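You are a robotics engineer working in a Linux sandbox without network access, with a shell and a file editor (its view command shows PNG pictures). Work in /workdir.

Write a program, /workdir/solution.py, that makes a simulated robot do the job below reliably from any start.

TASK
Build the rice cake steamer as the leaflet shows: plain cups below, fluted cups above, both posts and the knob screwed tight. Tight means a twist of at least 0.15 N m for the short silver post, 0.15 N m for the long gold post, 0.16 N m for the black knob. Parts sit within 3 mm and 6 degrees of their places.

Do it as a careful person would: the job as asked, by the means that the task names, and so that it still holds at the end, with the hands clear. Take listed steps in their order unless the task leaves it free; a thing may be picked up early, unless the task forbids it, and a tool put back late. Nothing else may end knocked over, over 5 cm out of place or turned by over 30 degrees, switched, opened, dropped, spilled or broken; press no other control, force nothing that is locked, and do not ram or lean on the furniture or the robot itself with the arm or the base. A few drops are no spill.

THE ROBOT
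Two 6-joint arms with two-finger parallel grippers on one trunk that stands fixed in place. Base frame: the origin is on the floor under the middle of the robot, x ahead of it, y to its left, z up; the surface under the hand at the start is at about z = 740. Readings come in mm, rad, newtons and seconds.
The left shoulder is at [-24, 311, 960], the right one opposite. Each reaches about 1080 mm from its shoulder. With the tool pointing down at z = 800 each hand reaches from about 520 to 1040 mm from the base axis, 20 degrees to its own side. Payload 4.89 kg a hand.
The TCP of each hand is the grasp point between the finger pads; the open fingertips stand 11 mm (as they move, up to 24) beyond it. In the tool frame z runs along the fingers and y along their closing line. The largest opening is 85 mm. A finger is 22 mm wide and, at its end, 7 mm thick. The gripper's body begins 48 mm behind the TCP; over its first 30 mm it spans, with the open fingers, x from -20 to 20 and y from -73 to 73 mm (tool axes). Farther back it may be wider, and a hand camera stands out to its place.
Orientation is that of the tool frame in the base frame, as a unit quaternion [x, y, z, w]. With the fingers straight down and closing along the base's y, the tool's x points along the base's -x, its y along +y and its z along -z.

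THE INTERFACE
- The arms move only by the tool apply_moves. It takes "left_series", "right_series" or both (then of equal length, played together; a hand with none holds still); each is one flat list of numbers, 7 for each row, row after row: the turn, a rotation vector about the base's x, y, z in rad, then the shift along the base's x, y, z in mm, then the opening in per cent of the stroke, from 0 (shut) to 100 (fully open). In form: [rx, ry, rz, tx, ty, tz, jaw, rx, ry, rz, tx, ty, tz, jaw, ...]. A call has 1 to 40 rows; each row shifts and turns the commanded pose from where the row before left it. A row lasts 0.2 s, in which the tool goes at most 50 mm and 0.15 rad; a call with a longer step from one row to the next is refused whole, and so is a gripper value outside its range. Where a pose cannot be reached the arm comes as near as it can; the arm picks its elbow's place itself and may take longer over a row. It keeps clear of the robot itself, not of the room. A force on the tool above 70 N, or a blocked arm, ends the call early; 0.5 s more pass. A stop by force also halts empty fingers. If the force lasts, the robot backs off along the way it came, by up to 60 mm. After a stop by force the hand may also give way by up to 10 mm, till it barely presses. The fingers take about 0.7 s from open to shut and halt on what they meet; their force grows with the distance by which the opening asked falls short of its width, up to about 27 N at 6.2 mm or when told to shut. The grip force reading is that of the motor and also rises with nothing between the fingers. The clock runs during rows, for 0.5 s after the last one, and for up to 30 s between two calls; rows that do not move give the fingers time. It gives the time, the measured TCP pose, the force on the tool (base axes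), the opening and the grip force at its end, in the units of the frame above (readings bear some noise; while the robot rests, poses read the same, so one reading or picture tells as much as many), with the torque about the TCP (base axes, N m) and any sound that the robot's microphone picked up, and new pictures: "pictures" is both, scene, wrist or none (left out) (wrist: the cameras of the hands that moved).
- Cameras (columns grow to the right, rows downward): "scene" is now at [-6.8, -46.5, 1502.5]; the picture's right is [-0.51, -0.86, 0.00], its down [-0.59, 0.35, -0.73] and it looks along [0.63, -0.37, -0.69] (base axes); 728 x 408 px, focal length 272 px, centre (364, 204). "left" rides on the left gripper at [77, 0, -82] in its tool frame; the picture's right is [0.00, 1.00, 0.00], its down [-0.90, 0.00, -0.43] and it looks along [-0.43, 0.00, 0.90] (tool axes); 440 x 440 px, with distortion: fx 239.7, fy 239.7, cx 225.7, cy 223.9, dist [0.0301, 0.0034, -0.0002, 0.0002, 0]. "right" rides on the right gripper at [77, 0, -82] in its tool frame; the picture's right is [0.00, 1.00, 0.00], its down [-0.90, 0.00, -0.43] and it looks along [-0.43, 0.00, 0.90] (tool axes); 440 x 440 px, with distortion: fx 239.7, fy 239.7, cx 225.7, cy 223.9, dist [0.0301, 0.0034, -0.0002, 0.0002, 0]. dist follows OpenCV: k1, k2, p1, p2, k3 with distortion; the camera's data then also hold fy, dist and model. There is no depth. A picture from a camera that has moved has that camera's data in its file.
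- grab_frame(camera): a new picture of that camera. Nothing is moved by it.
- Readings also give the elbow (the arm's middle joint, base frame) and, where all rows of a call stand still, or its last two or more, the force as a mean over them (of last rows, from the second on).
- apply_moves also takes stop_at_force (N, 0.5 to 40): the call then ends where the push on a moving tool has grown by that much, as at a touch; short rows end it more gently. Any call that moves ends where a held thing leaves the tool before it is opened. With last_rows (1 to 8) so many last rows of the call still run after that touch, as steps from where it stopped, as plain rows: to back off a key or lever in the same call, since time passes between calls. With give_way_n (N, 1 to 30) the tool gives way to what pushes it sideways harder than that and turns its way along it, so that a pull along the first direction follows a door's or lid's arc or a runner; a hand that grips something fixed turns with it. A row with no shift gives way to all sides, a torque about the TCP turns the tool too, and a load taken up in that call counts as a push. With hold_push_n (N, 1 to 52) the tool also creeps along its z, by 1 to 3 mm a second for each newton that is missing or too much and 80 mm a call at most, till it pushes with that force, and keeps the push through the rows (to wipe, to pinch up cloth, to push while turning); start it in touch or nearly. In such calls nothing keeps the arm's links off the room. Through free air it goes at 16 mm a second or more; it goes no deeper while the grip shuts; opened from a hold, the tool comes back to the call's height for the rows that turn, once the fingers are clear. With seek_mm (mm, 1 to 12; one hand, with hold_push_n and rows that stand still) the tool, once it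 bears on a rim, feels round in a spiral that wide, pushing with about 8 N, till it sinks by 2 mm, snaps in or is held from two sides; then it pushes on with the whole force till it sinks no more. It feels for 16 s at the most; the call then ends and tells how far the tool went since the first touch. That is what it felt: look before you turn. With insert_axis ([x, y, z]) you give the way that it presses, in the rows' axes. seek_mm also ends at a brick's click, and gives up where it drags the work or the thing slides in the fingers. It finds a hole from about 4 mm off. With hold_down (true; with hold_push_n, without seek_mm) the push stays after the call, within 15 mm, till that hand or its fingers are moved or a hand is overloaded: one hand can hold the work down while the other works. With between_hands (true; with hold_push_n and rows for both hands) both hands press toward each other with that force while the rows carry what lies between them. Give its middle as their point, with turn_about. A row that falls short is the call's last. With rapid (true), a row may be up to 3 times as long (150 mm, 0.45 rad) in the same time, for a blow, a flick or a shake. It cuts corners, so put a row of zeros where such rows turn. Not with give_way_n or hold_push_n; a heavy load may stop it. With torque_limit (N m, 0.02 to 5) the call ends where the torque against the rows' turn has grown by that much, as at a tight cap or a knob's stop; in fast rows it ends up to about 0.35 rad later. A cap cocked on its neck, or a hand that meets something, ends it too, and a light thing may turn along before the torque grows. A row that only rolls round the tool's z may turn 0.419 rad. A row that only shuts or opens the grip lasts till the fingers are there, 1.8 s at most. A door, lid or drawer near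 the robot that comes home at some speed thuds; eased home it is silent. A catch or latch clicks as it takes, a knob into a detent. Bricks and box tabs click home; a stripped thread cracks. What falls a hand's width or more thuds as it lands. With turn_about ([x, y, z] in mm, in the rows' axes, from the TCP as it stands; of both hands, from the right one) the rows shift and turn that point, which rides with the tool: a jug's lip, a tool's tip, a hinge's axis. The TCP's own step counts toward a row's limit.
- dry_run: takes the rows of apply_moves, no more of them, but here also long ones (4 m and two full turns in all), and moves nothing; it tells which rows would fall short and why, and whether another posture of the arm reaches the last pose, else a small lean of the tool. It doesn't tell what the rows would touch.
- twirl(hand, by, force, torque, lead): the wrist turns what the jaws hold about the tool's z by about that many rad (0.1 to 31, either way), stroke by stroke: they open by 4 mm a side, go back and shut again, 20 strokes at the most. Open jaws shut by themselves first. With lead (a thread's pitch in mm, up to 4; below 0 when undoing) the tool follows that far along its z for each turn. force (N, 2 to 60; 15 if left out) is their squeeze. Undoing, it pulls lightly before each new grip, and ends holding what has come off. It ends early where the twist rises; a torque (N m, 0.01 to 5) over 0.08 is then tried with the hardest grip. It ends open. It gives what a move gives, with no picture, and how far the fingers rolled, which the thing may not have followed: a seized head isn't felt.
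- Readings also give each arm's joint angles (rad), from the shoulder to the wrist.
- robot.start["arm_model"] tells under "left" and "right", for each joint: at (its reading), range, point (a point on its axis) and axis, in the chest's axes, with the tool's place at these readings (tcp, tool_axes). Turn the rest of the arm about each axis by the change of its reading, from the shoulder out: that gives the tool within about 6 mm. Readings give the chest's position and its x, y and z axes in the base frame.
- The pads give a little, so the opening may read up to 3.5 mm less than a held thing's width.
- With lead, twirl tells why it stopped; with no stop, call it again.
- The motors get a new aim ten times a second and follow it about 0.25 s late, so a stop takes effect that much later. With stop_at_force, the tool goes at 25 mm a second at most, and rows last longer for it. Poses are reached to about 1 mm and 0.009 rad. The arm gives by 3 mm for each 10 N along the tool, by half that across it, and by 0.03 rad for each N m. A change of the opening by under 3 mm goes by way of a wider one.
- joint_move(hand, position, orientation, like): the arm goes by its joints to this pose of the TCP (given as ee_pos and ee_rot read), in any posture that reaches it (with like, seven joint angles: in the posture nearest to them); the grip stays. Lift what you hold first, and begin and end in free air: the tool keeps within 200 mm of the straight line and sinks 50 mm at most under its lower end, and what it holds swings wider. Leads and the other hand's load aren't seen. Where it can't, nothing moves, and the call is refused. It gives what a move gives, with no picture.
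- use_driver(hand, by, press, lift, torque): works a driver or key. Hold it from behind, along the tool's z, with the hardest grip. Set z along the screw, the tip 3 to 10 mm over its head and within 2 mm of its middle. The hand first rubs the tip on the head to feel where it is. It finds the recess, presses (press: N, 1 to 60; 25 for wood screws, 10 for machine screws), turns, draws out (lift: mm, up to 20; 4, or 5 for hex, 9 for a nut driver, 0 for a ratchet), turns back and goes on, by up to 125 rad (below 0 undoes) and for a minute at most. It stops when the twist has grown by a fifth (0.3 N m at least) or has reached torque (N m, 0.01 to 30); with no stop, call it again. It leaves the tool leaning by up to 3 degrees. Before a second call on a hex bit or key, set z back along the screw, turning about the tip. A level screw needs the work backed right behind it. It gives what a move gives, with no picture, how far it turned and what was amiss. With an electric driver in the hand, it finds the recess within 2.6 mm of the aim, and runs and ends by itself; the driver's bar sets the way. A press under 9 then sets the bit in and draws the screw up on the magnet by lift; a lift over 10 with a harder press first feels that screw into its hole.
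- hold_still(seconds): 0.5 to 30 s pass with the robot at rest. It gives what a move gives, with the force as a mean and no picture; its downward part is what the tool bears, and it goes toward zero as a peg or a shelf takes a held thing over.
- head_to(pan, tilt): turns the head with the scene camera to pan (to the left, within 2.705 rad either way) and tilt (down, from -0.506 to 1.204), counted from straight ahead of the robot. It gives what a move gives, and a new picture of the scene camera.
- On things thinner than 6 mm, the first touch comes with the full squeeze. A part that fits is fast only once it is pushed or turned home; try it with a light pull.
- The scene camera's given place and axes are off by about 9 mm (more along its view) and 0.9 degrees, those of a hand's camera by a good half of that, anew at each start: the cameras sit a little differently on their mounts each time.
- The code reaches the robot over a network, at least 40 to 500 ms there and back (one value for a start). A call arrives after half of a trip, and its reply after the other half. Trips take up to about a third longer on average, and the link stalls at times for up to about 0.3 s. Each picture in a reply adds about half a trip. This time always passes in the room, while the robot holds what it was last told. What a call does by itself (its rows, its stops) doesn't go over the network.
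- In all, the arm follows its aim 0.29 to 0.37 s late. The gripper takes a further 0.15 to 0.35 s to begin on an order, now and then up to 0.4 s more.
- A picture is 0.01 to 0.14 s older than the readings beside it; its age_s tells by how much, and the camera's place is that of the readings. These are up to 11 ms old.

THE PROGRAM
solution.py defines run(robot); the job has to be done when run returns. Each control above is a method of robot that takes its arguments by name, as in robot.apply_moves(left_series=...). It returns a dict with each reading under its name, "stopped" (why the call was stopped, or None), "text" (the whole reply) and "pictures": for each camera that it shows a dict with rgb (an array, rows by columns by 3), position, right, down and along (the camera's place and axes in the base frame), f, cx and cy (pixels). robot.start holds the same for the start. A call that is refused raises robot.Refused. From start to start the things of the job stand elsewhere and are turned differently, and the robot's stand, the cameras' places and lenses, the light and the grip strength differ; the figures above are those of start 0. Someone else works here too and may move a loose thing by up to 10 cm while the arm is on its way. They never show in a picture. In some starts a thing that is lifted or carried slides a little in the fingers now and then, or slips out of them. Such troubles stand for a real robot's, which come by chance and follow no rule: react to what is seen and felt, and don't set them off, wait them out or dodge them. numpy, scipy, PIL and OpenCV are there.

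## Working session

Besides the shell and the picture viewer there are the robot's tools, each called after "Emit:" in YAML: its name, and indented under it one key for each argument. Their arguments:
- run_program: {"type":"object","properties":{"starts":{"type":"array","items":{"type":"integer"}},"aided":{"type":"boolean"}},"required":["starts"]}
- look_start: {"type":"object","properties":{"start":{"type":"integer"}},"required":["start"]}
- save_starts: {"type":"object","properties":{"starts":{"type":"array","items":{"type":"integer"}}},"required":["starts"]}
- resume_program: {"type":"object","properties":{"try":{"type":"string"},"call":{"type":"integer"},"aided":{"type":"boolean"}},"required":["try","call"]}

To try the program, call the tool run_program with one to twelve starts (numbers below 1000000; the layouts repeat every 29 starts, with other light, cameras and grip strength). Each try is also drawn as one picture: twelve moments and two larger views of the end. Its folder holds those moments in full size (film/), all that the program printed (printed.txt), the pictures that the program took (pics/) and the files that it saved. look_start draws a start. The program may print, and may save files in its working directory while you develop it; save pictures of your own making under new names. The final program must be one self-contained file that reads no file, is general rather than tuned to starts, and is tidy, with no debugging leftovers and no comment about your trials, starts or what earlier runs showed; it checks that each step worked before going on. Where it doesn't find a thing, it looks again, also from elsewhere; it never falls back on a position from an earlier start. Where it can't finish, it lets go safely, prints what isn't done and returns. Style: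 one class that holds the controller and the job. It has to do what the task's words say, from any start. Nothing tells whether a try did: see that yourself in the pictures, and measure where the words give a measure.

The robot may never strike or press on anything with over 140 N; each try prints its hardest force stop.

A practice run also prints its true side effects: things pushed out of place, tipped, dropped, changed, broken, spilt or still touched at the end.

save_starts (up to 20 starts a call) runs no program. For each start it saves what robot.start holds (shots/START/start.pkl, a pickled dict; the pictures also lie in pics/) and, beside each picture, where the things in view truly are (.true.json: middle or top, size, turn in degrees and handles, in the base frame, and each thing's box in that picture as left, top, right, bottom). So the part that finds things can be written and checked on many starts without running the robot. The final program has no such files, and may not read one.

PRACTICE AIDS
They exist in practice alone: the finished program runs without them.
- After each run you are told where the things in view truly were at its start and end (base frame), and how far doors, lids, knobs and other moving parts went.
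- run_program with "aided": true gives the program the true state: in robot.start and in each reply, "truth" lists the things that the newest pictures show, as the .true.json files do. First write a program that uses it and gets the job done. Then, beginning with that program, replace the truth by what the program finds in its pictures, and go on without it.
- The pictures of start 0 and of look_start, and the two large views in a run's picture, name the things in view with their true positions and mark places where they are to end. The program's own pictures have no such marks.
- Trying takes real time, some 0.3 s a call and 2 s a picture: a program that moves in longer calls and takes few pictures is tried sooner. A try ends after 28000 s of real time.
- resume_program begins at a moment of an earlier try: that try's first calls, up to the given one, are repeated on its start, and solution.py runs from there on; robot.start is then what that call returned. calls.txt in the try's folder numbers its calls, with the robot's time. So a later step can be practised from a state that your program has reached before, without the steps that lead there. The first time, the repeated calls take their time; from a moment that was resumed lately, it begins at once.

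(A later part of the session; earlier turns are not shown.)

```bash
cd /workdir && sed -n 420,800p main.py
```

```text
            score *= ramp(mean(top.clear, 42, 62), 0.3, 0.1)
        return top.xy, score * top.possible

    def detect(self, views, centre, half, names, step=2.0):
        """The parts that stand in a square of the bench, best first."""
        masks = [self.beside_stack(view) for view in views]
        found = []
        for name in names:
            grid, score = self.likeness(views, masks, KINDS[name], centre, half, step)
            for i, j in np.argwhere((score == maximum_filter(score, 9)) & (score > (0.55 if KINDS[name].wide else 0.68))):
                found.append(Record(name=name, xy=grid[i, j], score=score[i, j]))
        kept = []
        for part in sorted(found, key=lambda p: -p.score - 0.3 * KINDS[p.name].wide):
            if all(gap(part.xy, other.xy) > KINDS[part.name].radius + KINDS[other.name].radius - 6 for other in kept):
                kept.append(part)
        return kept

    def detect_lying(self, views, name, centre, half, step):
        """The best match for a part of this kind on its side: where it is gripped, which way its top points."""
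        shape = KINDS[name]
        top = self.top_view(views, [self.beside_stack(view) for view in views], shape.colour,
                            lying_pose(shape)[2], centre, half, step)
        allowed = top.possible * ramp(local_mean(top.alike, top.seen, annulus(0, 7, step)), 0.2, 0.5)
        for other in self.parts:
            if other.score > SURE and not self.missed(other):
                allowed[np.linalg.norm(top.xy - other.xy, axis=-1) < KINDS[other.name].radius] = 0
        best = Record(score=0.0)
        for direction in np.radians(np.arange(0, 360, 6 * step)):
            outline = lying_outline(shape, direction, step)
            outside = step * cv2.distanceTransform(1 - outline, cv2.DIST_L2, 5)
            score = (allowed * local_mean(top.seen - top.clear, top.seen, outline, 0.8)
                     * local_mean(top.clear, top.seen, (outside > 1) & (outside < 6), 0.8))
            if score.max() > best.score:
                best = Record(score=score.max(), direction=direction, xy=top.xy.reshape(-1, 2)[score.argmax()])
        return best

    def fit_rings(self, view, mask, rings, origin, axes=np.eye(3), channel=0, **ranges):
        """Fits rings about an origin to the edges in one colour channel of a picture.

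        A ring is (radius, height, side), side being 1 if it is lighter inside, -1 if darker and 0 if
        either; of a ring below the origin only the near side counts. The keywords x, y, z, tilt_x,
        tilt_y and grow (of the radii) name what is free, and how far. Gives the pose found, and as
        support the share of the visible outline that lies on an edge.
        """
        local = np.vstack([circle(radius, height) for radius, height, _ in rings])
        radial = np.vstack([circle(1, 0) for _ in rings])
        sides = np.repeat([ring[2] for ring in rings], len(local) // len(rings))[:, None]
        limits = np.array(list(ranges.values()), float)
        sight = self.camera(view)[0] - origin
        visible = (local[:, 2] >= 0) | (radial @ axes.T @ sight > 0.2 * np.linalg.norm(sight))

        def pose(values):
            free = dict(zip(ranges, values))
            x, y, z, tilt_x, tilt_y, grow = (free.get(key, 0.0) for key in ('x', 'y', 'z', 'tilt_x', 'tilt_y', 'grow'))
            return Record(origin=origin + axes @ [x, y, z], grow=grow, tilt=np.hypot(tilt_x, tilt_y), support=0.0,
                          axes=axes @ Rotation.from_rotvec([tilt_x, tilt_y, 0]).as_matrix())

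        def outline(values, offset=0.0):
            now = pose(values)
            return self.project(view, now.origin + (local + now.grow * radial + offset) @ now.axes.T)

        def misfit(values):
            return np.sum((outline(values) - pixels) * normal, 1)

        values = np.zeros(len(ranges))
        for search in (True, False, False):
            pixels = outline(values)
            normal = (outline(values, 0.1 * np.cross(UP, radial)) - pixels)[:, ::-1] * [1, -1]
            normal *= np.sign(np.sum((outline(values, 0.1 * radial) - pixels) * normal, 1))[:, None]
            normal /= np.linalg.norm(normal, axis=1)[:, None] + 1e-12
            slopes = np.array([misfit(values + step) for step in np.diag(limits)])
            span = np.ceil(1 + np.abs(slopes).sum(0).max()) if search else 1.5
            line = pixels[:, None] + np.arange(-span - 0.5, span + 0.6, 0.25)[:, None] * normal[:, None]
            level = map_coordinates(view.rgb[..., channel], [line[..., 1], line[..., 0]], order=3, mode='nearest')
            free = (self.sample(mask, line) > 0.99) & visible[:, None]
            falls = (level[:, :-4] - level[:, 4:]) * (free[:, :-4] & free[:, 4:]) / (level.mean(1)[:, None] + 20)
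            falls = np.where(sides == 0, np.abs(falls), falls * sides)
            if search:
                most = 20 if len(ranges) < 4 else 5
                ticks = [np.linspace(-1, 1, 2 * int(min(np.abs(slope).max() / 0.7, most)) + 3) for slope in slopes]
                trials = np.stack(np.meshgrid(*ticks), -1).reshape(-1, len(values))
                columns = np.clip(np.round((trials @ slopes + span) * 4).astype(int), 0, falls.shape[1] - 1)
                values = limits * trials[np.tanh(falls / 0.12)[np.arange(len(local)), columns].sum(1).argmax()]
                continue
            peak = falls.argmax(1)
            good = free.all(1) & (falls.max(1) > 0.035) & (peak > 0) & (peak < falls.shape[1] - 1)
            if good.sum() < 8:
                return pose(values)
            result = least_squares(lambda v: (misfit(v) - (peak / 4 - span))[good], values,
                                   loss='cauchy', f_scale=0.5, x_scale=limits)
            values = result.x
        found = pose(values)
        found.support = np.sum(np.abs(result.fun) < 1.0) / max(free.all(1).sum(), 12)
        return found

    def measure(self, view, name, xy):
        """The exact place of a part that stands near xy, or None if its outline is not there."""
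        shape, mask = KINDS[name], self.unhidden(view)
        if name == 'knob':
            grid, score = self.likeness([view], [mask], shape, xy, 30, 0.5)
            score[np.linalg.norm(grid - xy, axis=-1) > 6] = 0
            return grid[score > score.max() - 0.02].mean(0) if score.max() > 0.7 else None
        rings = [(shape.radius, shape.face, 1)]
        if name in ('spacer', 'plate', 'cover'):
            rings.append((BORE, shape.top, -1))
        found = self.fit_rings(view, mask, rings, np.append(xy, self.table), x=4, y=4, grow=0.5)
        return found.origin[:2] if found.support > 0.45 and abs(found.grow) < 1.5 else None

    def plate_turn(self, view, xy):
        """The direction of a hole of a plate that lies on the bench."""
        pixels = self.project(view, circle(HOLE_CIRCLE, 3, 180) + np.append(xy, self.table))[None]
        free, bench = self.sample(self.unhidden(view), pixels)[0], self.sample(view.colours['bench'], pixels)[0]
        waves = along(np.arange(180) * np.pi / 18)
        weights = np.linalg.lstsq(np.c_[waves.T, np.ones(180)] * free[:, None], bench * free, rcond=None)[0]
        return heading(weights) / 5

    # ------------------------------------------------------------------ calibration

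    def plate_dots(self, view, xy):
        """The small holes of a plate near xy: their indices in DOTS, and their places as x + iy."""
        grid = level_grid(xy, self.table + 3, 110, 0.4)
        pixels = self.project(view, grid)
        free = self.sample(cv2.erode(self.unhidden(view), np.ones((9, 9)), borderValue=0), pixels)
        light = np.log(self.sample(view.rgb.mean(2), pixels) + 10)
        depth = cv2.morphologyEx(light, cv2.MORPH_BLACKHAT, cv2.getStructuringElement(cv2.MORPH_ELLIPSE, (21, 21)))
        count, labels, stats, _ = cv2.connectedComponentsWithStats((depth > 0.35).astype(np.uint8))
        spots = []
        for i in range(1, count):
            if 40 < stats[i, 4] < 220 and stats[i, 2:4].max() < 20 and free[labels == i].min() > 0.9:
                patch = cv2.dilate((labels == i).astype(np.uint8), np.ones((3, 3))) > 0
                spots.append(np.average(grid[patch][:, :2], 0, 1 - np.exp(-depth[patch])) @ [1, 1j])
        spots, best, most = np.array(spots), None, 7
        for first in spots:
            for second in spots:
                scale = (second - first) / (DOTS[6] - DOTS[5])
                model = first + scale * (DOTS - DOTS[5])
                if 0.88 < abs(scale) < 1.12 and abs(model.mean() - xy @ [1, 1j]) < 40:
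                    distance = np.abs(model[:, None] - spots)
                    met = distance.min(1) < 2.5
                    if met.sum() > most:
                        most = met.sum()
                        best = Record(index=np.flatnonzero(met), spots=spots[distance.argmin(1)[met]],
                                      centre=model.mean(), turn=np.angle(scale))
        return best

    def calibrate(self, xy):
        """Finds how the camera sits on the hand, from the small holes of a plate seen from all round."""
        radial = heading(xy - SHOULDER[:2])
        sightings = []
        for turn, pitch, distance in ((0, 0, 240), (1.3, 0, 230), (0, 0.5, 250), (-1.3, 0, 230), (-0.3, 0, 185)):
            view = self.look_at(xy, distance, radial + turn, pitch)
            dots = self.plate_dots(view, xy)
            if dots:
                sightings.append((view, dots))
        if len(sightings) < 4:
            return False
        first = sightings[0][1]
        pairs = []
        for view, dots in sightings:
            steps = int(np.round((dots.turn - first.turn) / PITCH))
            spots = np.c_[dots.spots.real, dots.spots.imag, np.full(len(dots.spots), self.table + 3)]
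            pairs.append((view, DOTS[dots.index] * np.exp(1j * PITCH * steps), self.project(view, spots)))

        def misfit(values):
            errors = [[(values[2] - self.table) * 2]]
            for view, model, pixels in pairs:
                turned = model * np.exp(1j * values[3])
                points = values[:3] + np.c_[turned.real, turned.imag, np.full(len(model), 3)]
                errors.append((self.project(view, points, values[4:]) - pixels).ravel())
            return np.concatenate(errors)

        result = least_squares(misfit, [first.centre.real, first.centre.imag, self.table, first.turn, *self.mount],
                               loss='soft_l1', f_scale=0.3, x_scale='jac')
        if np.std(result.fun) > 0.45:
            return False
        self.table, self.mount = result.x[2], result.x[4:]
        return True

    # ------------------------------------------------------------------ the map of the bench

    def survey(self, twist):
        """Pictures of the whole field from above; twist swings all the viewpoints round the shoulder."""
        self.opening = STROKE
        spots = [(reach, np.radians(degrees) + twist) for reach, degrees in SURVEY]
        return [self.look_at(SHOULDER[:2] + reach * along(angle), 400, angle + 2 * twist, -0.15) for reach, angle in spots]

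    def chart(self, views):
        """Finds the bench's outline, the parts on it and the room between the other things."""
        grid = level_grid(FIELD_CENTRE, self.table, FIELD_HALF, 4)
        shown = [self.sample(view.colours['bench'] * self.unhidden(view), self.project(view, grid)) for view in views]
        green = (np.max(shown, 0) > 0.4).astype(np.uint8)
        _, labels, stats, _ = cv2.connectedComponentsWithStats(cv2.morphologyEx(green, cv2.MORPH_OPEN, np.ones((5, 5))))
        rows, columns = np.nonzero((labels > 0) & (stats[labels, 4] >= stats[1:, 4].max(initial=0) / 20))
        outline = np.zeros_like(green)
        if len(rows):
            cv2.fillConvexPoly(outline, cv2.convexHull(np.c_[columns, rows].astype(np.int32)), 1)
        self.bench = Record(inside=4 * cv2.distanceTransform(outline, cv2.DIST_L2, 5), spots=grid[..., :2].reshape(-1, 2))
        self.parts = self.detect(views, FIELD_CENTRE, FIELD_HALF, KINDS if self.axis is None else LOOSE)
        for part in self.parts:
            if part.score > SURE:
                green[np.linalg.norm(grid[..., :2] - part.xy, axis=-1) < KINDS[part.name].radius + 20] = 1
        self.bench.room = 4 * cv2.distanceTransform(cv2.medianBlur(green, 5) * outline, cv2.DIST_L2, 5).ravel()

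    def take_note(self, view, xy):
        """Brings the map up to date with the parts that a picture shows round a spot."""
        lens = self.camera(view)[0]
        for new in self.detect([view], xy, 200, LOOSE):
            if gap(new.xy, lens) > 0.5 * (lens[2] - self.table):
                new.score = min(new.score, SURE - 0.01)    # seen at a slant, one thing looks like another
            old = next((p for p in self.parts if p.name == new.name and gap(p.xy, new.xy) < KINDS[p.name].radius), None)
            if old and new.score > min(old.score, SURE - 0.02):
                old.xy, old.score = new.xy, max(old.score, new.score)
            elif not old and (new.score > SURE - 0.02 or gap(new.xy, xy) < 15):
                self.parts.append(new)

    def look_round(self, xy):
        self.opening = STROKE
        self.take_note(self.look_at(xy, 360, heading(xy - SHOULDER[:2]), -0.1), xy)

    def missed(self, part):
        return sum(miss.name == part.name and gap(miss.xy, part.xy) < 15 for miss in self.misses)

    def prepare(self):
        """Parks the left arm, calibrates the camera and finds the pan and the parts."""
        way = LEFT_REST - self.state['left_ee_pos']
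        count = int(np.linalg.norm(way) / 35) + 1
        self.state = self.robot.apply_moves(left_series=[0, 0, 0, *map(float, way / count), 100] * count)
        calibrated = False
        for twist in (0.0, 0.12, -0.12):
            views = self.survey(twist)
            if not calibrated:
                plates = self.detect(views, FIELD_CENTRE, FIELD_HALF, ['plate'], 4.0)[:2]
                calibrated = any(self.calibrate(p.xy) for p in sorted(plates, key=lambda p: gap(p.xy, SHOULDER)))
            self.chart(views)
            pans = [part for part in self.parts if part.name == 'pan']
            if calibrated and pans:
                self.axis, self.facing = pans[0].xy, heading(pans[0].xy)
                self.parts = [part for part in self.parts if part.name != 'pan']
                return
        raise LookupError('the pan and a plate were not both found')

    # ------------------------------------------------------------------ picking up and putting down

    def clearance(self, part, place, axes, opening):
        """The least distance between the hand, here and on its way down, and all things but this part."""
        half, tip = opening / 2, tip_length(opening)
        points = [(x, side * y, z) for side in (-1, 1) for depth, y, z in (
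            (11, half, tip), (11, half + 8, tip), (12, half + 14, tip - 22), (18, half + 28, tip - 44),
            (20, (half + 100) / 2, -50), (20, 73, -78), (38, 20, -88), (42, 30, -140), (42, 30, -200))
            for x in (-depth, 0, depth)]
        points += [(x, y, z) for x, z in ((65, -80), (99, -80), (99, -120), (-56, -78), (-56, -128)) for y in (-25, 0, 25)]
        points = place + np.array(points) @ axes.T
        pillars = [(self.axis, KINDS['pan'].radius, KINDS['pan'].face), (self.axis, 12, self.rod_top),
                   (self.axis, self.disc.radius, self.disc.face + 18)]
        for other in self.parts:
            if other is not part:
                shape = KINDS[other.name]
                pillars += [(other.xy, shape.radius, shape.face + 6), (other.xy, min(13, shape.radius), shape.top)]
                if other.name == 'cover':
                    pillars.append((other.xy, 50, 18))
        return min(np.maximum(np.linalg.norm(points[:, :2] - xy, axis=1) - radius, points[:, 2] - self.table - top).min()
                   for xy, radius, top in pillars)

    def grasp_place(self, name, xy, yaw, pitch):
        """Where the tool stands to hold a part; a leaning hand takes it with the corner of its pads."""
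        shape, axes = KINDS[name], attitude(yaw, pitch)
        tip = tip_length(shape.width)
        corner = 11 * np.clip(pitch / 0.78, -1, 1)
        contact = np.append(xy, self.table + shape.grasp - tip + (11 - abs(corner)) * abs(np.sin(pitch)))
        return contact - axes @ [corner, 0, tip]

    @staticmethod
    def leaning_yaw(xy, pitch):
        """The yaw at which a hand with this pitch has its wrist towards the shoulder."""
        return heading(xy - SHOULDER[:2]) + (0.25 - np.pi if pitch < -0.1 else 0.0)

    def plan_grasp(self, part):
        """Yaw and pitch for a grasp: upright if it can be reached, and clear of the neighbours."""
        upright = [(self.facing + turn, 0.0) for turn in np.arange(-1.6, 1.61, 0.1)]
        leaning = [(self.leaning_yaw(part.xy, -lean) + turn, -lean)
                   for lean in np.arange(0.2, 0.95, 0.05) for turn in (0, 0.2, 0.4)]
        best, merit = None, -np.inf
        for yaw, pitch in upright + leaning:
            place = self.grasp_place(part.name, part.xy, yaw, pitch)
            if stretch(place + 20 * UP, yaw, pitch) < FULL_STRETCH - 3:
                room = self.clearance(part, place, attitude(yaw, pitch), KINDS[part.name].width + 16)
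                value = min(room, 14) + min(room - 3, 0) * 10 - (30 - 10 * pitch if pitch else 3 * abs(yaw - self.facing))
                if value > merit:
                    best, merit = (yaw, pitch), value
        return best

    def pick(self, part):
        """One attempt to take a part from where the map has it; tells whether it is in the hand."""
        shape, plan = KINDS[part.name], self.plan_grasp(part)
        if plan is None:
            return False
        yaw, pitch = plan
        back = attitude(yaw, pitch / 2)[:, 2] / attitude(yaw, pitch / 2)[2, 2]
        self.opening = STROKE if shape.wide else shape.width + 16
        self.travel(self.grasp_place(part.name, part.xy, yaw, pitch) + back * (118 - shape.grasp), yaw, pitch)
        view = self.picture()
        self.take_note(view, part.xy)
        xy = self.measure(view, part.name, part.xy)
        if xy is None:
            return False
        turn = self.plate_turn(view, xy) if part.name == 'plate' else 0.0
        place = self.grasp_place(part.name, xy, yaw, pitch)
        self.opening = shape.width + 16
        self.move((place + back * (shape.top - shape.grasp + 30), yaw, pitch))
        touched = self.shift(place - self.aim, 4, stop_at_force=5)
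        again = None if touched else self.measure(self.picture(), part.name, xy)
        if again is None or gap(again, xy) > 2.5 or abs(self.grip(0) - shape.width) > 3:
            self.grip(shape.width + 16)
            self.shift(back * 40, 10)
            return False
        foot = self.axes.T @ (np.append(xy, self.table) - self.tcp) * [1, 0, 1]
        self.take_hold(part.name, foot, self.angles[1], turn - self.angles[0])
        self.parts = [other for other in self.parts if other is not part]
        self.shift(back * 12, 6)
        return True

    def take_hold(self, name, foot, lean, turn=0.0):
        """Notes a load: its foot in tool axes, the pitch at which it is upright, and its turn from the yaw."""
        self.held = Record(name=name, foot=foot, lean=lean, turn=turn, width=self.state['right_width'])

    def check_hold(self, view, seated=False):
        """Makes sure that the load has not slid or tipped in the fingers."""
        name, shape = self.held.name, KINDS[self.held.name]
        if name == 'knob' or not self.picky:
            return
        rings = [(shape.radius - 0.3 * (not shape.wide), 0, 0)]
        if shape.wide:
            rings.append((BORE, shape.top - shape.face, -1))
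        elif not seated:
            rings.append((shape.foot, -shape.face, 0))
        axes = view.axes * [1, -1, -1]
        origin = self.foot() + axes[:, 2] * shape.face
        channel = 1 if seated else 2 * (shape.colour in ('gold', 'red'))
        found = self.fit_rings(view, self.unhidden(view), rings, origin, axes, channel, x=2, z=4, tilt_x=0.13, tilt_y=0.13)
        slid = not seated and np.linalg.norm(found.origin - origin) > 4.5
        if slid or found.support < 0.4 or found.tilt > np.radians(4 if 'cup' in name else 5):
            raise RuntimeError(f'the {name} has shifted in the fingers')

    def let_go(self, rise):
        name, self.held = self.held.name, None
        self.grip(KINDS[name].width + 9)
        self.shift(UP * rise, 15)

    def set_aside(self):
        """Stands the held part on a free spot in front of the pan, where an upright hand can take it."""
        name, pitch, spots = self.held.name, self.held.lean, self.bench.spots
        shape = KINDS[name]
        room = np.minimum(self.bench.room, np.linalg.norm(spots - self.axis, axis=1) - KINDS['pan'].radius - 15)
        for other in self.parts:
            room = np.minimum(room, np.linalg.norm(spots - other.xy, axis=1) - KINDS[other.name].radius)
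        reach = np.linalg.norm(spots - SHOULDER[:2], axis=1)
        merit = np.minimum(room - shape.radius, 35) - 0.04 * np.linalg.norm(spots - self.tcp[:2], axis=1)
        merit[(reach > 870) | (reach < 450) | (np.linalg.norm(spots, axis=1) > np.linalg.norm(self.axis) - 20)] = -np.inf
        options = []
        for index in np.argsort(-merit)[:1200:15]:
            yaw = self.leaning_yaw(spots[index], pitch)
            place = np.append(spots[index], self.table) - attitude(yaw, pitch) @ self.held.foot
            room = self.clearance(None, place, attitude(yaw, pitch), shape.width + 9)
            options.append((merit[index] + 3 * min(room, 10), spots[index], place, yaw))
        _, xy, place, yaw = max(options, key=lambda option: option[0])
        self.travel(place + UP * 12, yaw, pitch)
        self.shift(UP * (place[2] - 14 - self.aim[2]), 1.5, stop_at_force=2.5)
        self.let_go(shape.top + 10)
        self.parts.append(Record(name=name, xy=xy, score=1.0))

    def stand_up(self, name, views):
        """Looks for a part of this kind that has fallen over, and stands it on its foot again."""
        shape = KINDS[name]
        found = self.detect_lying(views, name, FIELD_CENTRE, FIELD_HALF, 2.0)
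        if found.score < 0.5:
            return
        view = self.look_at(found.xy, 220, heading(found.xy - SHOULDER[:2]), -0.146)
        found = self.detect_lying([view], name, found.xy, 80, 0.7)
        if found.score < 0.65:
            return
        self.parts = [part for part in self.parts if gap(part.xy, found.xy) > shape.radius + 10]
```

```bash
cd /workdir && sed -n 800,1200p main.py; cat dev.py exp3.py
```

```text
        self.parts = [part for part in self.parts if gap(part.xy, found.xy) > shape.radius + 10]
        slope, middle, height = lying_pose(shape)
        contact, depth = np.append(found.xy, self.table + height), min(10.0, height - 7.5)
        low, high = 0.61, 0.61 + slope - np.pi / 2
        neutral = heading(found.xy - SHOULDER[:2]) - 0.2
        options = []
        for direction, pitch, lean in ((found.direction + np.pi, low, high), (found.direction, high, low)):
            yaw = neutral + wrap(direction - neutral)
            axes = attitude(yaw, pitch)
            place = contact - axes[:, 2] * (tip_length(shape.width) - depth)
            place[2] += max(0.0, self.table + 1.5 + 11 * abs(np.sin(pitch)) + depth * np.cos(pitch) - contact[2])
            wrist_room = np.linalg.norm(self.axis) + 100 - np.linalg.norm((place - 200 * axes[:, 2])[:2])
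            if abs(yaw - neutral) < 2.8 and stretch(place + 60 * UP, yaw, pitch) < FULL_STRETCH:
                room = min(self.clearance(None, place, axes, shape.width + 16), wrist_room, 8 + pitch)
                options.append((room, place, yaw, pitch, lean))
        if not options:
            return
        _, place, yaw, pitch, lean = max(options, key=lambda option: option[0])
        self.opening = shape.width + 16
        self.travel(place + UP * 2 * shape.radius, yaw, pitch)
        self.shift(place - self.aim, 3, stop_at_force=5)
        if abs(self.grip(0) - shape.width) > 5:
            self.grip(shape.width + 16)
            return
        foot = contact - middle * np.append(np.cos(slope) * along(found.direction), np.sin(slope))
        self.take_hold(name, self.axes.T @ (foot - self.tcp) * [1, 0, 1], lean)
        self.set_aside()

    def fetch(self, name):
        """Takes a part of this kind with an upright hand, looking for it anew if it has been moved."""
        twists = [0.0, 0.12, -0.12, 0.05]
        for _ in range(20):
            known = [p for p in self.parts if p.name == name and self.missed(p) <= 5 - len(twists)]
            if known:
                part = min(known, key=lambda p: gap(p.xy, SHOULDER) + 1000 * self.missed(p) + 1000 * (p.score < SURE) * (2 - p.score))
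                doubtful = part.score < SURE and not self.missed(part)
                if doubtful or not self.pick(part):
                    self.misses.append(Record(name=name, xy=part.xy))
                    self.parts = [other for other in self.parts if other is not part]
                    self.look_round(part.xy)
                elif abs(self.held.lean) > 0.1:
                    self.set_aside()
                else:
                    return
            elif twists:
                views = self.survey(twists.pop(0))
                self.chart(views)
                sure = any(p.name == name and p.score > SURE and not self.missed(p) for p in self.parts)
                if not sure and not KINDS[name].wide:
                    self.stand_up(name, views)
            else:
                break
        raise LookupError(f'no {name} could be picked up')

    # ------------------------------------------------------------------ the rod

    def find_stack(self):
        """Looks down on the stack and measures where its rod is."""
        for higher in (0, 0, 90, 90):
            place = np.append(self.axis + 45 * along(self.facing), self.table + self.disc.face + 170 + higher)
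            self.travel(place, self.facing, 0.0)
            view = self.picture()
            if self.held:
                self.check_hold(view)
            mask = self.beside_load(view)
            found = self.fit_rings(view, mask, [(self.disc.radius, self.disc.face, 1)], np.append(self.axis, self.table),
                                   x=9, y=9, grow=0.7)
            if found.support > 0.6:
                self.axis = found.origin[:2]
                return view
            grid, score = self.likeness([view], [mask], self.disc, self.axis, 220, 2.0)
            if score.max() > 0.35:
                self.axis = grid.reshape(-1, 2)[score.argmax()]
        raise RuntimeError('the pan is not to be seen')

    def confirm_stack(self):
        """Makes sure that the pan is still in its place, by the bit of its rim that a wide load leaves in view."""
        self.travel(np.append(self.axis, self.table + self.rod_top + 110), self.facing, 0.22)
        view, pan = self.picture(), KINDS['pan']
        self.check_hold(view)
        found = self.fit_rings(view, self.beside_load(view), [(pan.radius, pan.face, 1)], np.append(self.axis, self.table),
                               x=2, y=2)
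        if self.picky and (found.support < 0.6 or gap(found.origin, self.axis) > 3):
            raise RuntimeError('the pan has been moved')

    def foot(self):
        return self.tcp + self.axes @ self.held.foot

    def above(self, height):
        return self.foot()[2] - self.table - height

    def hold_over(self, xy, height, yaw):
        """Brings the foot of the load to a point over the stack: first across, then down."""
        point, lean = np.append(xy, self.table + height), self.held.lean
        place = point - attitude(yaw, lean) @ self.held.foot
        self.move((np.append(place[:2], self.aim[2]), yaw, lean), (place, yaw, lean))
        if gap(self.foot(), point) > 1.3:
            self.shift(0.75 * (point - self.foot()) * [1, 1, 0])

    def lower(self, height, beyond):
        """Lowers the load until it bears; returns how far it then is above the height."""
        self.shift(-UP * (self.above(height) + beyond), 2, stop_at_force=3)
        return self.above(height)

    def put_on_rod(self, name, seat):
        """Fetches a part and passes its bore over the rod, down to its seat or the start of its thread."""
        wide = KINDS[name].wide
        if wide:
            self.find_stack()
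        self.fetch(name)
        if wide:
            self.confirm_stack()
        else:
            self.find_stack()
        yaw, seat = self.facing, seat + KINDS[name].thread
        if name == 'plate' and self.tiers:
            yaw += wrap(self.holes + PLATE_DRAG - self.held.turn - yaw, PITCH)
        self.hold_over(self.axis, self.rod_top + 5 - KINDS[name].mouth, yaw)
        self.lower(seat, 6)
        for reach in (3, 5, 4):
            before = self.above(seat)
            if before > 3:
                self.play([STILL] * 5, hold_push_n=6)
                if self.above(seat) > max(3, before - 3):
                    self.play([STILL] * 3, hold_push_n=7, seek_mm=reach)
                elif self.above(seat) > 3:
                    self.lower(seat, 6)
        if abs(self.above(seat)) > 3:
            raise RuntimeError(f'the {name} does not go down on the rod')

    def slide_on(self, name, seat):
        self.persist(self.put_on_rod, name, seat)
        if name == 'cover' or self.tiers:
            self.disc.radius, self.disc.face = KINDS[name].radius, seat + KINDS[name].face
        below = self.holes
        if name == 'plate':
            self.holes = self.angles[0] + self.held.turn
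            self.tiers.append(seat + KINDS[name].face)
        self.let_go(self.table + self.rod_top + 35 - self.tcp[2])
        if name == 'plate' and len(self.tiers) > 1:
            self.persist(self.line_up, seat, below + PLATE_DRAG)

    def line_up(self, seat, direction):
        """Turns the upper plate by its hub until one of its holes lies in this direction."""
        shape = KINDS['plate']
        for _ in range(3):
            self.find_holes()
            turn = wrap(direction - self.holes, PITCH)
            if abs(turn) < 0.04:
                return
            place = np.append(self.axis, self.table + seat + shape.grasp + 4)
            self.opening = shape.width + 12
            self.travel(place + 30 * UP, self.facing, 0.0)
            self.shift(place - self.aim, 3, stop_at_force=4)
            self.grip(0)
            self.roll(turn, 0.05)
            self.holes += turn
            self.grip(shape.width + 12)

    def regrip(self, name, height):
        """Opens, winds the wrist back by whole flats of the part, and shuts again at this height."""
        shape = KINDS[name]
        flat = 2 * np.pi / shape.facets
        self.grip(shape.width + 10)
        self.roll(flat * int((self.state['right_joint angles'][6] + ROLL_RANGE) / flat), 0.41,
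                  self.table + height + shape.grasp - self.aim[2])
        return abs(self.grip(0) - shape.width) < 4

    def tighten(self, name, seat):
        """Runs the part down its thread, then turns it in small steps; tells whether it came tight.

        The downward push keeps the pan from turning along.
        """
        run = 2 * np.pi * KINDS[name].thread
        turned, twists, hindered = 0.0, [0.0], False
        while turned < run + 4 * np.pi and len(twists) < 150:
            wrist, before = self.state['right_joint angles'][6], self.angles[0]
            strained = sum(twist > 0.12 for twist in twists)
            if twists[-1] >= TWIST and np.sort(twists)[-2] > 0.1 or strained > 24:
                return np.mean(np.sort(twists)[-2:]) > 0.165
            if wrist > ROLL_RANGE - 0.2 or self.tcp[2] < self.table + seat + KINDS[name].grasp - 4.5:
                if not self.regrip(name, seat + max(0, run - turned) / (2 * np.pi)):
                    return False
                continue
            if turned < run - 0.55 and not hindered:
                hindered = bool(self.roll(-min(ROLL_RANGE - wrist, run - 0.4 - turned), 0.3, hold_push_n=5, torque_limit=0.14))
            else:
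                self.roll(-0.05 if twists[-1] > 0.07 else -0.12, 0.12, hold_push_n=9 + strained / 4, hold_down=True)
                twists.append(self.state['right_wrist_torque'][2])
                hindered = len(twists) < 4 or max(twists[-3:]) > 0.07
            turned += before - self.angles[0]
        return False

    def screw_on(self, name, seat):
        self.persist(self.put_on_rod, name, seat)
        load, self.held = self.held, None
        try:
            tight = self.tighten(name, seat)
        finally:
            self.held, self.rod_top = load, seat + KINDS[name].top
            self.let_go(self.table + self.rod_top + 35 - self.tcp[2])
        if not tight:
            raise RuntimeError(f'the {name} does not come tight')

    # ------------------------------------------------------------------ the cups

    def find_holes(self):
        """Measures where the top plate is and, from the small holes between the large ones, its turn."""
        view = self.find_stack()
        turns = self.holes + np.radians(np.arange(-36, 36, 0.5))
        spots = (DOTS * np.exp(1j * turns)[:, None])[..., None] + np.append(0, 4.2 * np.exp(1j * np.arange(8) * np.pi / 4))
        points = np.stack([spots.real, spots.imag, np.full(spots.shape, self.tiers[-1])], -1) + np.append(self.axis, self.table)
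        pixels = self.project(view, points).reshape(len(turns), -1, 2)
        light = self.sample(np.log(cv2.GaussianBlur(view.rgb.mean(2), (0, 0), 0.8) + 10), pixels).reshape(spots.shape)
        free = self.sample(self.beside_load(view), pixels).reshape(spots.shape).min(-1)
        score = (np.clip(np.sort(light[..., 1:], -1)[..., 1] - light[..., 0], 0, 0.3) * free).sum(1)
        if score.max() < 0.5:
            raise RuntimeError('the holes of the plate are not to be seen')
        self.holes = np.average(turns, weights=np.maximum(score - 0.7 * score.max(), 0))
        return view

    def hole(self, index):
        """The middle of a hole in the top plate, and the yaw at which the fingers clear the post."""
        direction = self.holes + index * PITCH
        return self.axis + HOLE_CIRCLE * along(direction), self.facing + wrap(direction - self.facing, np.pi)

    def place_cup(self, name, seat):
        self.fetch(name)
        self.find_holes()
        index = min(set(range(5)) - self.filled)
        xy, yaw = self.hole(index)
        self.hold_over(xy, self.tiers[-1] + 4, yaw)
        for _ in range(3):
            if self.lower(seat, 0.5) < 2.5:
                break
            self.shift(np.append(xy - self.foot()[:2], 3))
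        else:
            raise RuntimeError(f'the {name} does not go into its hole')
        if along(yaw) @ (xy - self.axis) < 0:    # else the post hides the cup
            self.check_hold(self.picture(), seated=True)
        self.filled.add(index)
        self.let_go(25)

    def take_out(self, name, seat, index):
        """Lifts whatever cup is in a hole out of it, and stands it on the bench."""
        shape = KINDS[name]
        xy, yaw = self.hole(index)
        place = np.append(xy, self.table + seat + shape.grasp)
        self.filled.discard(index)
        self.opening = shape.width + 13
        self.travel(place + 35 * UP, yaw, 0.0)
        self.shift(place - self.aim, 3, stop_at_force=4)
        if self.grip(0) > 2 * shape.foot - 6:
            self.take_hold(name, UP * shape.grasp, 0.0)
            self.shift(UP * 20, 4)
            self.set_aside()
        else:
            self.grip(shape.width)

    def inspect(self, name, seat):
        """Compares the holes with what was put into them, and takes out cups that sit badly."""
        view = self.find_holes()
        mask, strays = self.unhidden(view), []
        for index in range(5):
            middle = np.append(self.hole(index)[0], self.table + self.tiers[-1])
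            bare = self.fit_rings(view, mask, [(HOLE_RADIUS, 0, -1)], middle, x=1.5, y=1.5).support
            rim = self.fit_rings(view, mask, [(KINDS[name].radius, KINDS[name].face - CUP_SINK, 0)], middle,
                                 channel=2 * (KINDS[name].colour == 'gold'), x=5, y=5)
            if bare > 0.78 and rim.support < 0.5:
                self.filled.discard(index)
            elif index not in self.filled:
                strays.append(index)
            elif (gap(rim.origin, middle) > 2.8 or rim.support < 0.4) and index not in self.redone:
                self.redone.add(index)
                strays.append(index)
        for index in strays:
            self.take_out(name, seat, index)

    def fill(self, name, seat):
        self.filled, self.redone = set(), set()
        for _ in range(12):
            self.persist(self.place_cup, name, seat, tidy=self.inspect)
            if len(self.filled) == 5:
                self.persist(self.inspect, name, seat)
            if len(self.filled) == 5:
                return
        raise RuntimeError(f'the {name}s do not stay in their holes')

    # ------------------------------------------------------------------ the job

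    def withdraw(self):
        """Lifts the hand clear and puts down what it holds."""
        self.shift(UP * max(0, self.safe_height(self.tcp, self.tcp) - self.tcp[2]), 8)
        if self.held:
            self.set_aside()

    def persist(self, step, *arguments, tidy=None):
        """Does a step; after a setback it clears up, looks where the hand was, and tries again."""
        for attempt in range(6):
            self.picky = attempt < 3
            try:
                if attempt:
                    spot, loaded = self.tcp[:2], bool(self.held)
                    self.withdraw()
                    if not loaded:
                        self.look_round(spot)
                    if tidy:
                        tidy(*arguments)
                return step(*arguments)
            except (RuntimeError, self.robot.Refused) as trouble:
                print(f'Setback: {trouble}.')
        raise RuntimeError('the setbacks do not end')

    def build(self):
        steps = list(STEPS)
        try:
            self.prepare()
            while steps:
                name, seat = steps[0]
                action = self.fill if 'cup' in name else self.screw_on if KINDS[name].thread else self.slide_on
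                action(name, seat)
                steps.pop(0)
            print('The steamer is built.')
        except (RuntimeError, LookupError, self.robot.Refused) as trouble:
            print(f'Given up: {trouble}. Not done: {", ".join(name for name, _ in steps)}.')
        try:
            self.withdraw()
            self.opening = STROKE
            self.shift(UP * 60)
        except (RuntimeError, self.robot.Refused) as trouble:
            print(f'The hand is not clear: {trouble}.')


def run(robot):
    SteamerBuilder(robot).build()

import pickle, sys, traceback
np.set_printoptions(precision=1, suppress=True, linewidth=200)
TN = {'steamer water pan':'pan','red spacer':'spacer','five-hole plate':'plate','short silver post':'silver post','long gold post':'gold post','black knob':'knob','plain silver cup':'plain cup','fluted gold cup':'fluted cup','cone drip cover':'cover'}
def caller(k):
    f = sys._getframe(k); out = []
    while f and len(out) < 2:
        if f.f_code.co_name not in ('play', 'wrapped', '<genexpr>', '<listcomp>'): out.append(f.f_code.co_name)
        f = f.f_back
    return out
class Spy:
    def __init__(s, r, log): s.r = r; s.start = r.start; s.Refused = r.Refused; s.n = 0; s.log = log; s.truth = []
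    def __getattr__(s, name):
        def f(**kw):
            out = getattr(s.r, name)(**kw); s.n += 1; s.last = out
            if name == 'grab_frame': s.truth = out.get('truth', [])
            else:
                extra = [l[:130] for l in out['text'].split('\n') if l and not l.startswith(('left_', 'right_', 'chest', 'head', 'clock', 'right joints', 'left joints'))]
                s.log.write(f"  #{s.n} t={out['clock']} {'<'.join(caller(2))} rows={len(kw.get('right_series', []))//7} {({k: v for k, v in kw.items() if 'series' not in k}) or ''} p={out['right_ee_pos']} F={out['right_wrist_force']} Tz={out['right_wrist_torque'][2]} w={out['right_width']} g={out['right_gripper_force']} q7={out['right_joint angles'][6]} {extra or ''}\n"); s.log.flush()
            return out
        return f
class Dev(SteamerBuilder):
    def __init__(s, robot):
        s.log = open('log.txt', 'w'); super().__init__(Spy(robot, s.log))
    def note(s, *a):
        s.log.write(f'{s.robot.n} ' + ' '.join(f'{x:.2f}' if isinstance(x, (float, np.floating)) else str(x) for x in a) + '\n'); s.log.flush()
    def true(s, name, near):
        T = [t for t in s.robot.truth if TN.get(t['name']) == name]
        return min(T, key=lambda t: np.linalg.norm(np.subtract(t['centre'][:len(near)], near))) if T else None
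    def picture(s):
        v = super().picture(); tag = caller(2)[0]
        st = {k: x for k, x in vars(s).items() if k not in ('robot', 'log', 'state', 'bench')}
        if s.bench: st['bench'] = Record(inside=np.minimum(s.bench.inside, 255).astype(np.uint8))
        pickle.dump(dict(shot=s.robot.last['pictures']['right'], state={k: x for k, x in s.state.items() if k != 'pictures'}, truth=s.robot.truth, me=st), open(f'v{s.robot.n:04d}_{tag}.pkl', 'wb'))
        return v
    def fit_rings(s, view, mask, rings, origin, *a, **k):
        r = super().fit_rings(view, mask, rings, origin, *a, **k); tag = caller(2)[0]; extra = []
        if tag == 'check_hold':
            t = s.true(s.held.name, s.tcp)
            extra = [s.held.name, 'tilt', np.degrees(r.tilt)] + (['true', abs(t['tilt'] - abs(np.degrees(s.angles[1])))] if t else [])
        if tag == 'find_stack':
            t = s.true('pan', origin); extra = ['err', r.origin[:2] - t['centre'][:2]] if t else []
        s.note('fit', tag, r.support, 'd', float(np.linalg.norm(r.origin - origin)), 'grow', float(r.grow), *extra); return r
    def measure(s, view, name, xy):
        r = super().measure(view, name, xy); t = s.true(name, xy)
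        s.note('measure', name, xy, *(['NONE', t and t['centre']] if r is None else ['err', r - t['centre'][:2]] if t else [r])); return r
    def calibrate(s, xy):
        r = super().calibrate(xy); s.note('calib', r, s.table, s.mount[:3], s.mount[3:] * 1000); return r
    def chart(s, *a):
        super().chart(*a); s.note('chart', [(p.name, *map(int, p.xy), round(float(p.score), 2)) for p in s.parts])
    def find_holes(s):
        old = s.holes; v = super().find_holes(); t = s.true('plate', [*s.axis, 745 + s.tiers[-1]])
        s.note('holes', np.degrees(s.holes - old), np.degrees(wrap(np.radians(t['yaw'] + 18) - s.holes, PITCH)) if t else ''); return v
    def lower(s, *a):
        r = super().lower(*a); s.note('lower', s.held.name, r); return r
    def detect_lying(s, *a):
        r = super().detect_lying(*a); s.note('LYING', vars(r)); return r
    def set_aside(s):
        s.note('ASIDE', s.held.name, s.held.lean); super().set_aside(); s.note('at', s.parts[-1].xy)
    def take_out(s, *a):
        s.note('TAKEOUT', *a); super().take_out(*a)
    def withdraw(s):
        s.note('WITHDRAW'); s.picture(); super().withdraw()
    def tighten(s, name, seat):
        s.tw, s.turned = [], 0.0; r = super().tighten(name, seat); s.note('TIGHT' if r else 'NOT TIGHT', name, s.turned, 'z', s.tcp[2] - s.table - seat - KINDS[name].grasp, s.tw); return r
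    def roll(s, angle, *a, **k):
        b = s.angles[0]; r = super().roll(angle, *a, **k)
        if 'hold_push_n' in k: s.turned += b - s.angles[0]
        if 'hold_down' in k: s.tw.append(int(round(100 * s.state['right_wrist_torque'][2])))
        elif r: s.tw.append('stop')
        return r
def run(robot):
    d = Dev(robot)
    try: d.build(); d.find_stack()
    except Exception: print(traceback.format_exc()[-900:])

class Exp(Dev):
    drop = None
    def play(s, rows, **k):
        if s.drop is None or not s.held or len(rows) < 6: return super().play(rows, **k)
        n = int(len(rows) * s.drop); s.drop = None; jaw = 100 * (s.held.width + 8) / STROKE
        s.state = s.robot.apply_moves(right_series=[float(v) for i, r in enumerate(rows[:n + 5]) for v in (*r, jaw if i >= n else 0)])
        s.follow(rows[:n + 5], {}); return super().play([STILL])
    def where(s, name):
        s.picture(); return [(*map(int, t['centre']), round(t['tilt'])) for t in s.robot.truth if TN.get(t['name']) == name and (t['tilt'] > 3 or 'cup' not in name)]
    def build(s):
        s.prepare(); rng = np.random.default_rng(int(abs(s.axis[0]) * 100))
        for name in ['plain cup', 'silver post', 'fluted cup', 'knob', 'gold post', 'plain cup', 'fluted cup', 'spacer']:
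            s.rod_top = 111 if name[0] in 'p' else 170 if name[0] in 'fk' else 61
            try:
                s.fetch(name); s.drop = rng.uniform(0.2, 0.42); t0 = s.state['clock']
                try: s.find_stack()
                except RuntimeError as e: pass
                s.rod_top = 61; spot = s.tcp[:2]; s.withdraw(); s.look_round(spot); w = s.where(name)
                s.note('DROPPED', name, w)
                if 'cup' in name:
                    if not w: print(name, 'upright'); continue
                    views = s.survey(0.0); s.chart(views); s.stand_up(name, views); s.look_round(s.tcp[:2])
                    print(name, w, '->', s.where(name))
                else:
                    s.fetch(name); s.find_stack(); s.set_aside(); print(name, w, 'OK %.0f s' % (s.state['clock'] - t0))
            except (RuntimeError, LookupError) as e:
                print(name, w, 'FAIL', e); s.withdraw()
def run(robot):
    d = Exp(robot)
    try: d.build()
    except Exception: print(traceback.format_exc()[-900:])
```

```bash
cd /workdir && ls runs | tail -12; for d in runs/022*; do echo == $d; cat $d/printed.txt | head -30; grep -v '^  #' $d/log.txt | grep -E 'DROPPED|LYING|ASIDE|^[0-9]+ at' | cut -c1-220; done
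```

```text
018_start4
019_start4
020_start3
020_start4
021_start19
021_start20
021_start5
021_start6
021_start7
021_start9
022_start12
022_start8
== runs/022_start12
plain cup [(342, -662, 753, 180)] -> [(342, -659, 753, 180)]
silver post [(749, -330, 771, 0)] OK 32 s
fluted cup [(429, -637, 758, 74)] -> []
knob [(582, -391, 752, 0)] OK 30 s
gold post [(650, -354, 776, 0)] OK 32 s
plain cup [(342, -659, 753, 180)] -> [(342, -656, 753, 180)]
fluted cup upright
spacer [(552, -423, 752, 0)] OK 31 s
37 DROPPED plain cup [(342, -662, 753, 180)]
49 LYING {'score': np.float32(0.7154397), 'direction': np.float64(1.8849555921538759), 'xy': array([ 340., -650.])}
51 LYING {'score': np.float32(0.81779766), 'direction': np.float64(3.738495257771853), 'xy': array([ 332.1, -665.6])}
72 DROPPED silver post [(749, -330, 771, 0)]
81 ASIDE silver post 0.00
85 at [ 768. -376.]
99 DROPPED fluted cup [(429, -637, 758, 74)]
111 LYING {'score': np.float32(0.8655565), 'direction': np.float64(3.5604716740684323), 'xy': array([ 418., -642.])}
113 LYING {'score': np.float32(0.94159997), 'direction': np.float64(3.6651914291880914), 'xy': array([ 419.2, -642.9])}
116 ASIDE fluted cup -0.72
121 at [ 436. -668.]
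138 DROPPED knob [(582, -391, 752, 0)]
147 ASIDE knob 0.00
151 at [ 704. -368.]
165 DROPPED gold post [(650, -354, 776, 0)]
174 ASIDE gold post 0.00
178 at [ 588. -556.]
192 DROPPED plain cup [(342, -659, 753, 180)]
204 LYING {'score': np.float32(0.7269585), 'direction': np.float64(5.8643062867009474), 'xy': array([ 352., -662.])}
206 LYING {'score': np.float32(0.78509414), 'direction': np.float64(5.6443948009496605), 'xy': array([ 351.1, -663.6])}
227 DROPPED fluted cup []
241 DROPPED spacer [(552, -423, 752, 0)]
250 ASIDE spacer 0.00
254 at [ 752. -308.]
== runs/022_start8
plain cup [(471, -453, 18, 74)] -> [(470, -540, 18, 74)]
silver post [(694, -275, 771, 0)] OK 40 s
fluted cup upright
knob [] OK 71 s
gold post [] OK 39 s
plain cup [(553, -394, 758, 74), (470, -540, 18, 74)] -> [(553, -394, 758, 74), (470, -540, 18, 74)]
fluted cup [(437, -619, 771, 22)] -> [(437, -619, 771, 22)]
spacer [(688, -403, 749, 90)] OK 170 s
37 DROPPED plain cup [(471, -453, 18, 74)]
49 LYING {'score': np.float32(0.6222416), 'direction': np.float64(0.6283185307179586), 'xy': array([ 316., -720.])}
51 LYING {'score': np.float32(0.67787373), 'direction': np.float64(0.5864306286700947), 'xy': array([ 311.6, -720.2])}
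72 DROPPED silver post [(694, -275, 771, 0)]
81 ASIDE silver post 0.01
85 at [ 808. -324.]
99 DROPPED fluted cup []
113 DROPPED knob []
134 ASIDE knob -0.00
138 at [ 748. -196.]
152 DROPPED gold post []
161 ASIDE gold post 0.00
165 at [ 668. -312.]
179 DROPPED plain cup [(553, -394, 758, 74), (470, -540, 18, 74)]
191 LYING {'score': np.float32(0.6157752), 'direction': np.float64(3.7699111843077517), 'xy': array([ 260., -718.])}
193 LYING {'score': np.float32(0.6752399), 'direction': np.float64(0.5864306286700947), 'xy': array([ 297.6, -729.4])}
214 DROPPED fluted cup [(437, -619, 771, 22)]
226 LYING {'score': np.float32(0.49545187), 'direction': np.float64(1.2566370614359172), 'xy': array([ 448., -600.])}
243 DROPPED spacer [(688, -403, 749, 90)]
261 LYING {'score': np.float32(0.59211993), 'direction': np.float64(5.235987755982989), 'xy': array([ 686., -406.])}
263 LYING {'score': np.float32(0.81854576), 'direction': np.float64(3.738495257771853), 'xy': array([ 686.5, -404.1])}
279 LYING {'score': np.float32(0.57757235), 'direction': np.float64(5.235987755982989), 'xy': array([ 684., -408.])}
281 LYING {'score': np.float32(0.8111522), 'direction': np.float64(3.738495257771853), 'xy': array([ 686.6, -404. ])}
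284 ASIDE spacer 0.61
289 at [ 656. -364.]
298 ASIDE spacer 0.00
302 at [ 804. -252.]
```

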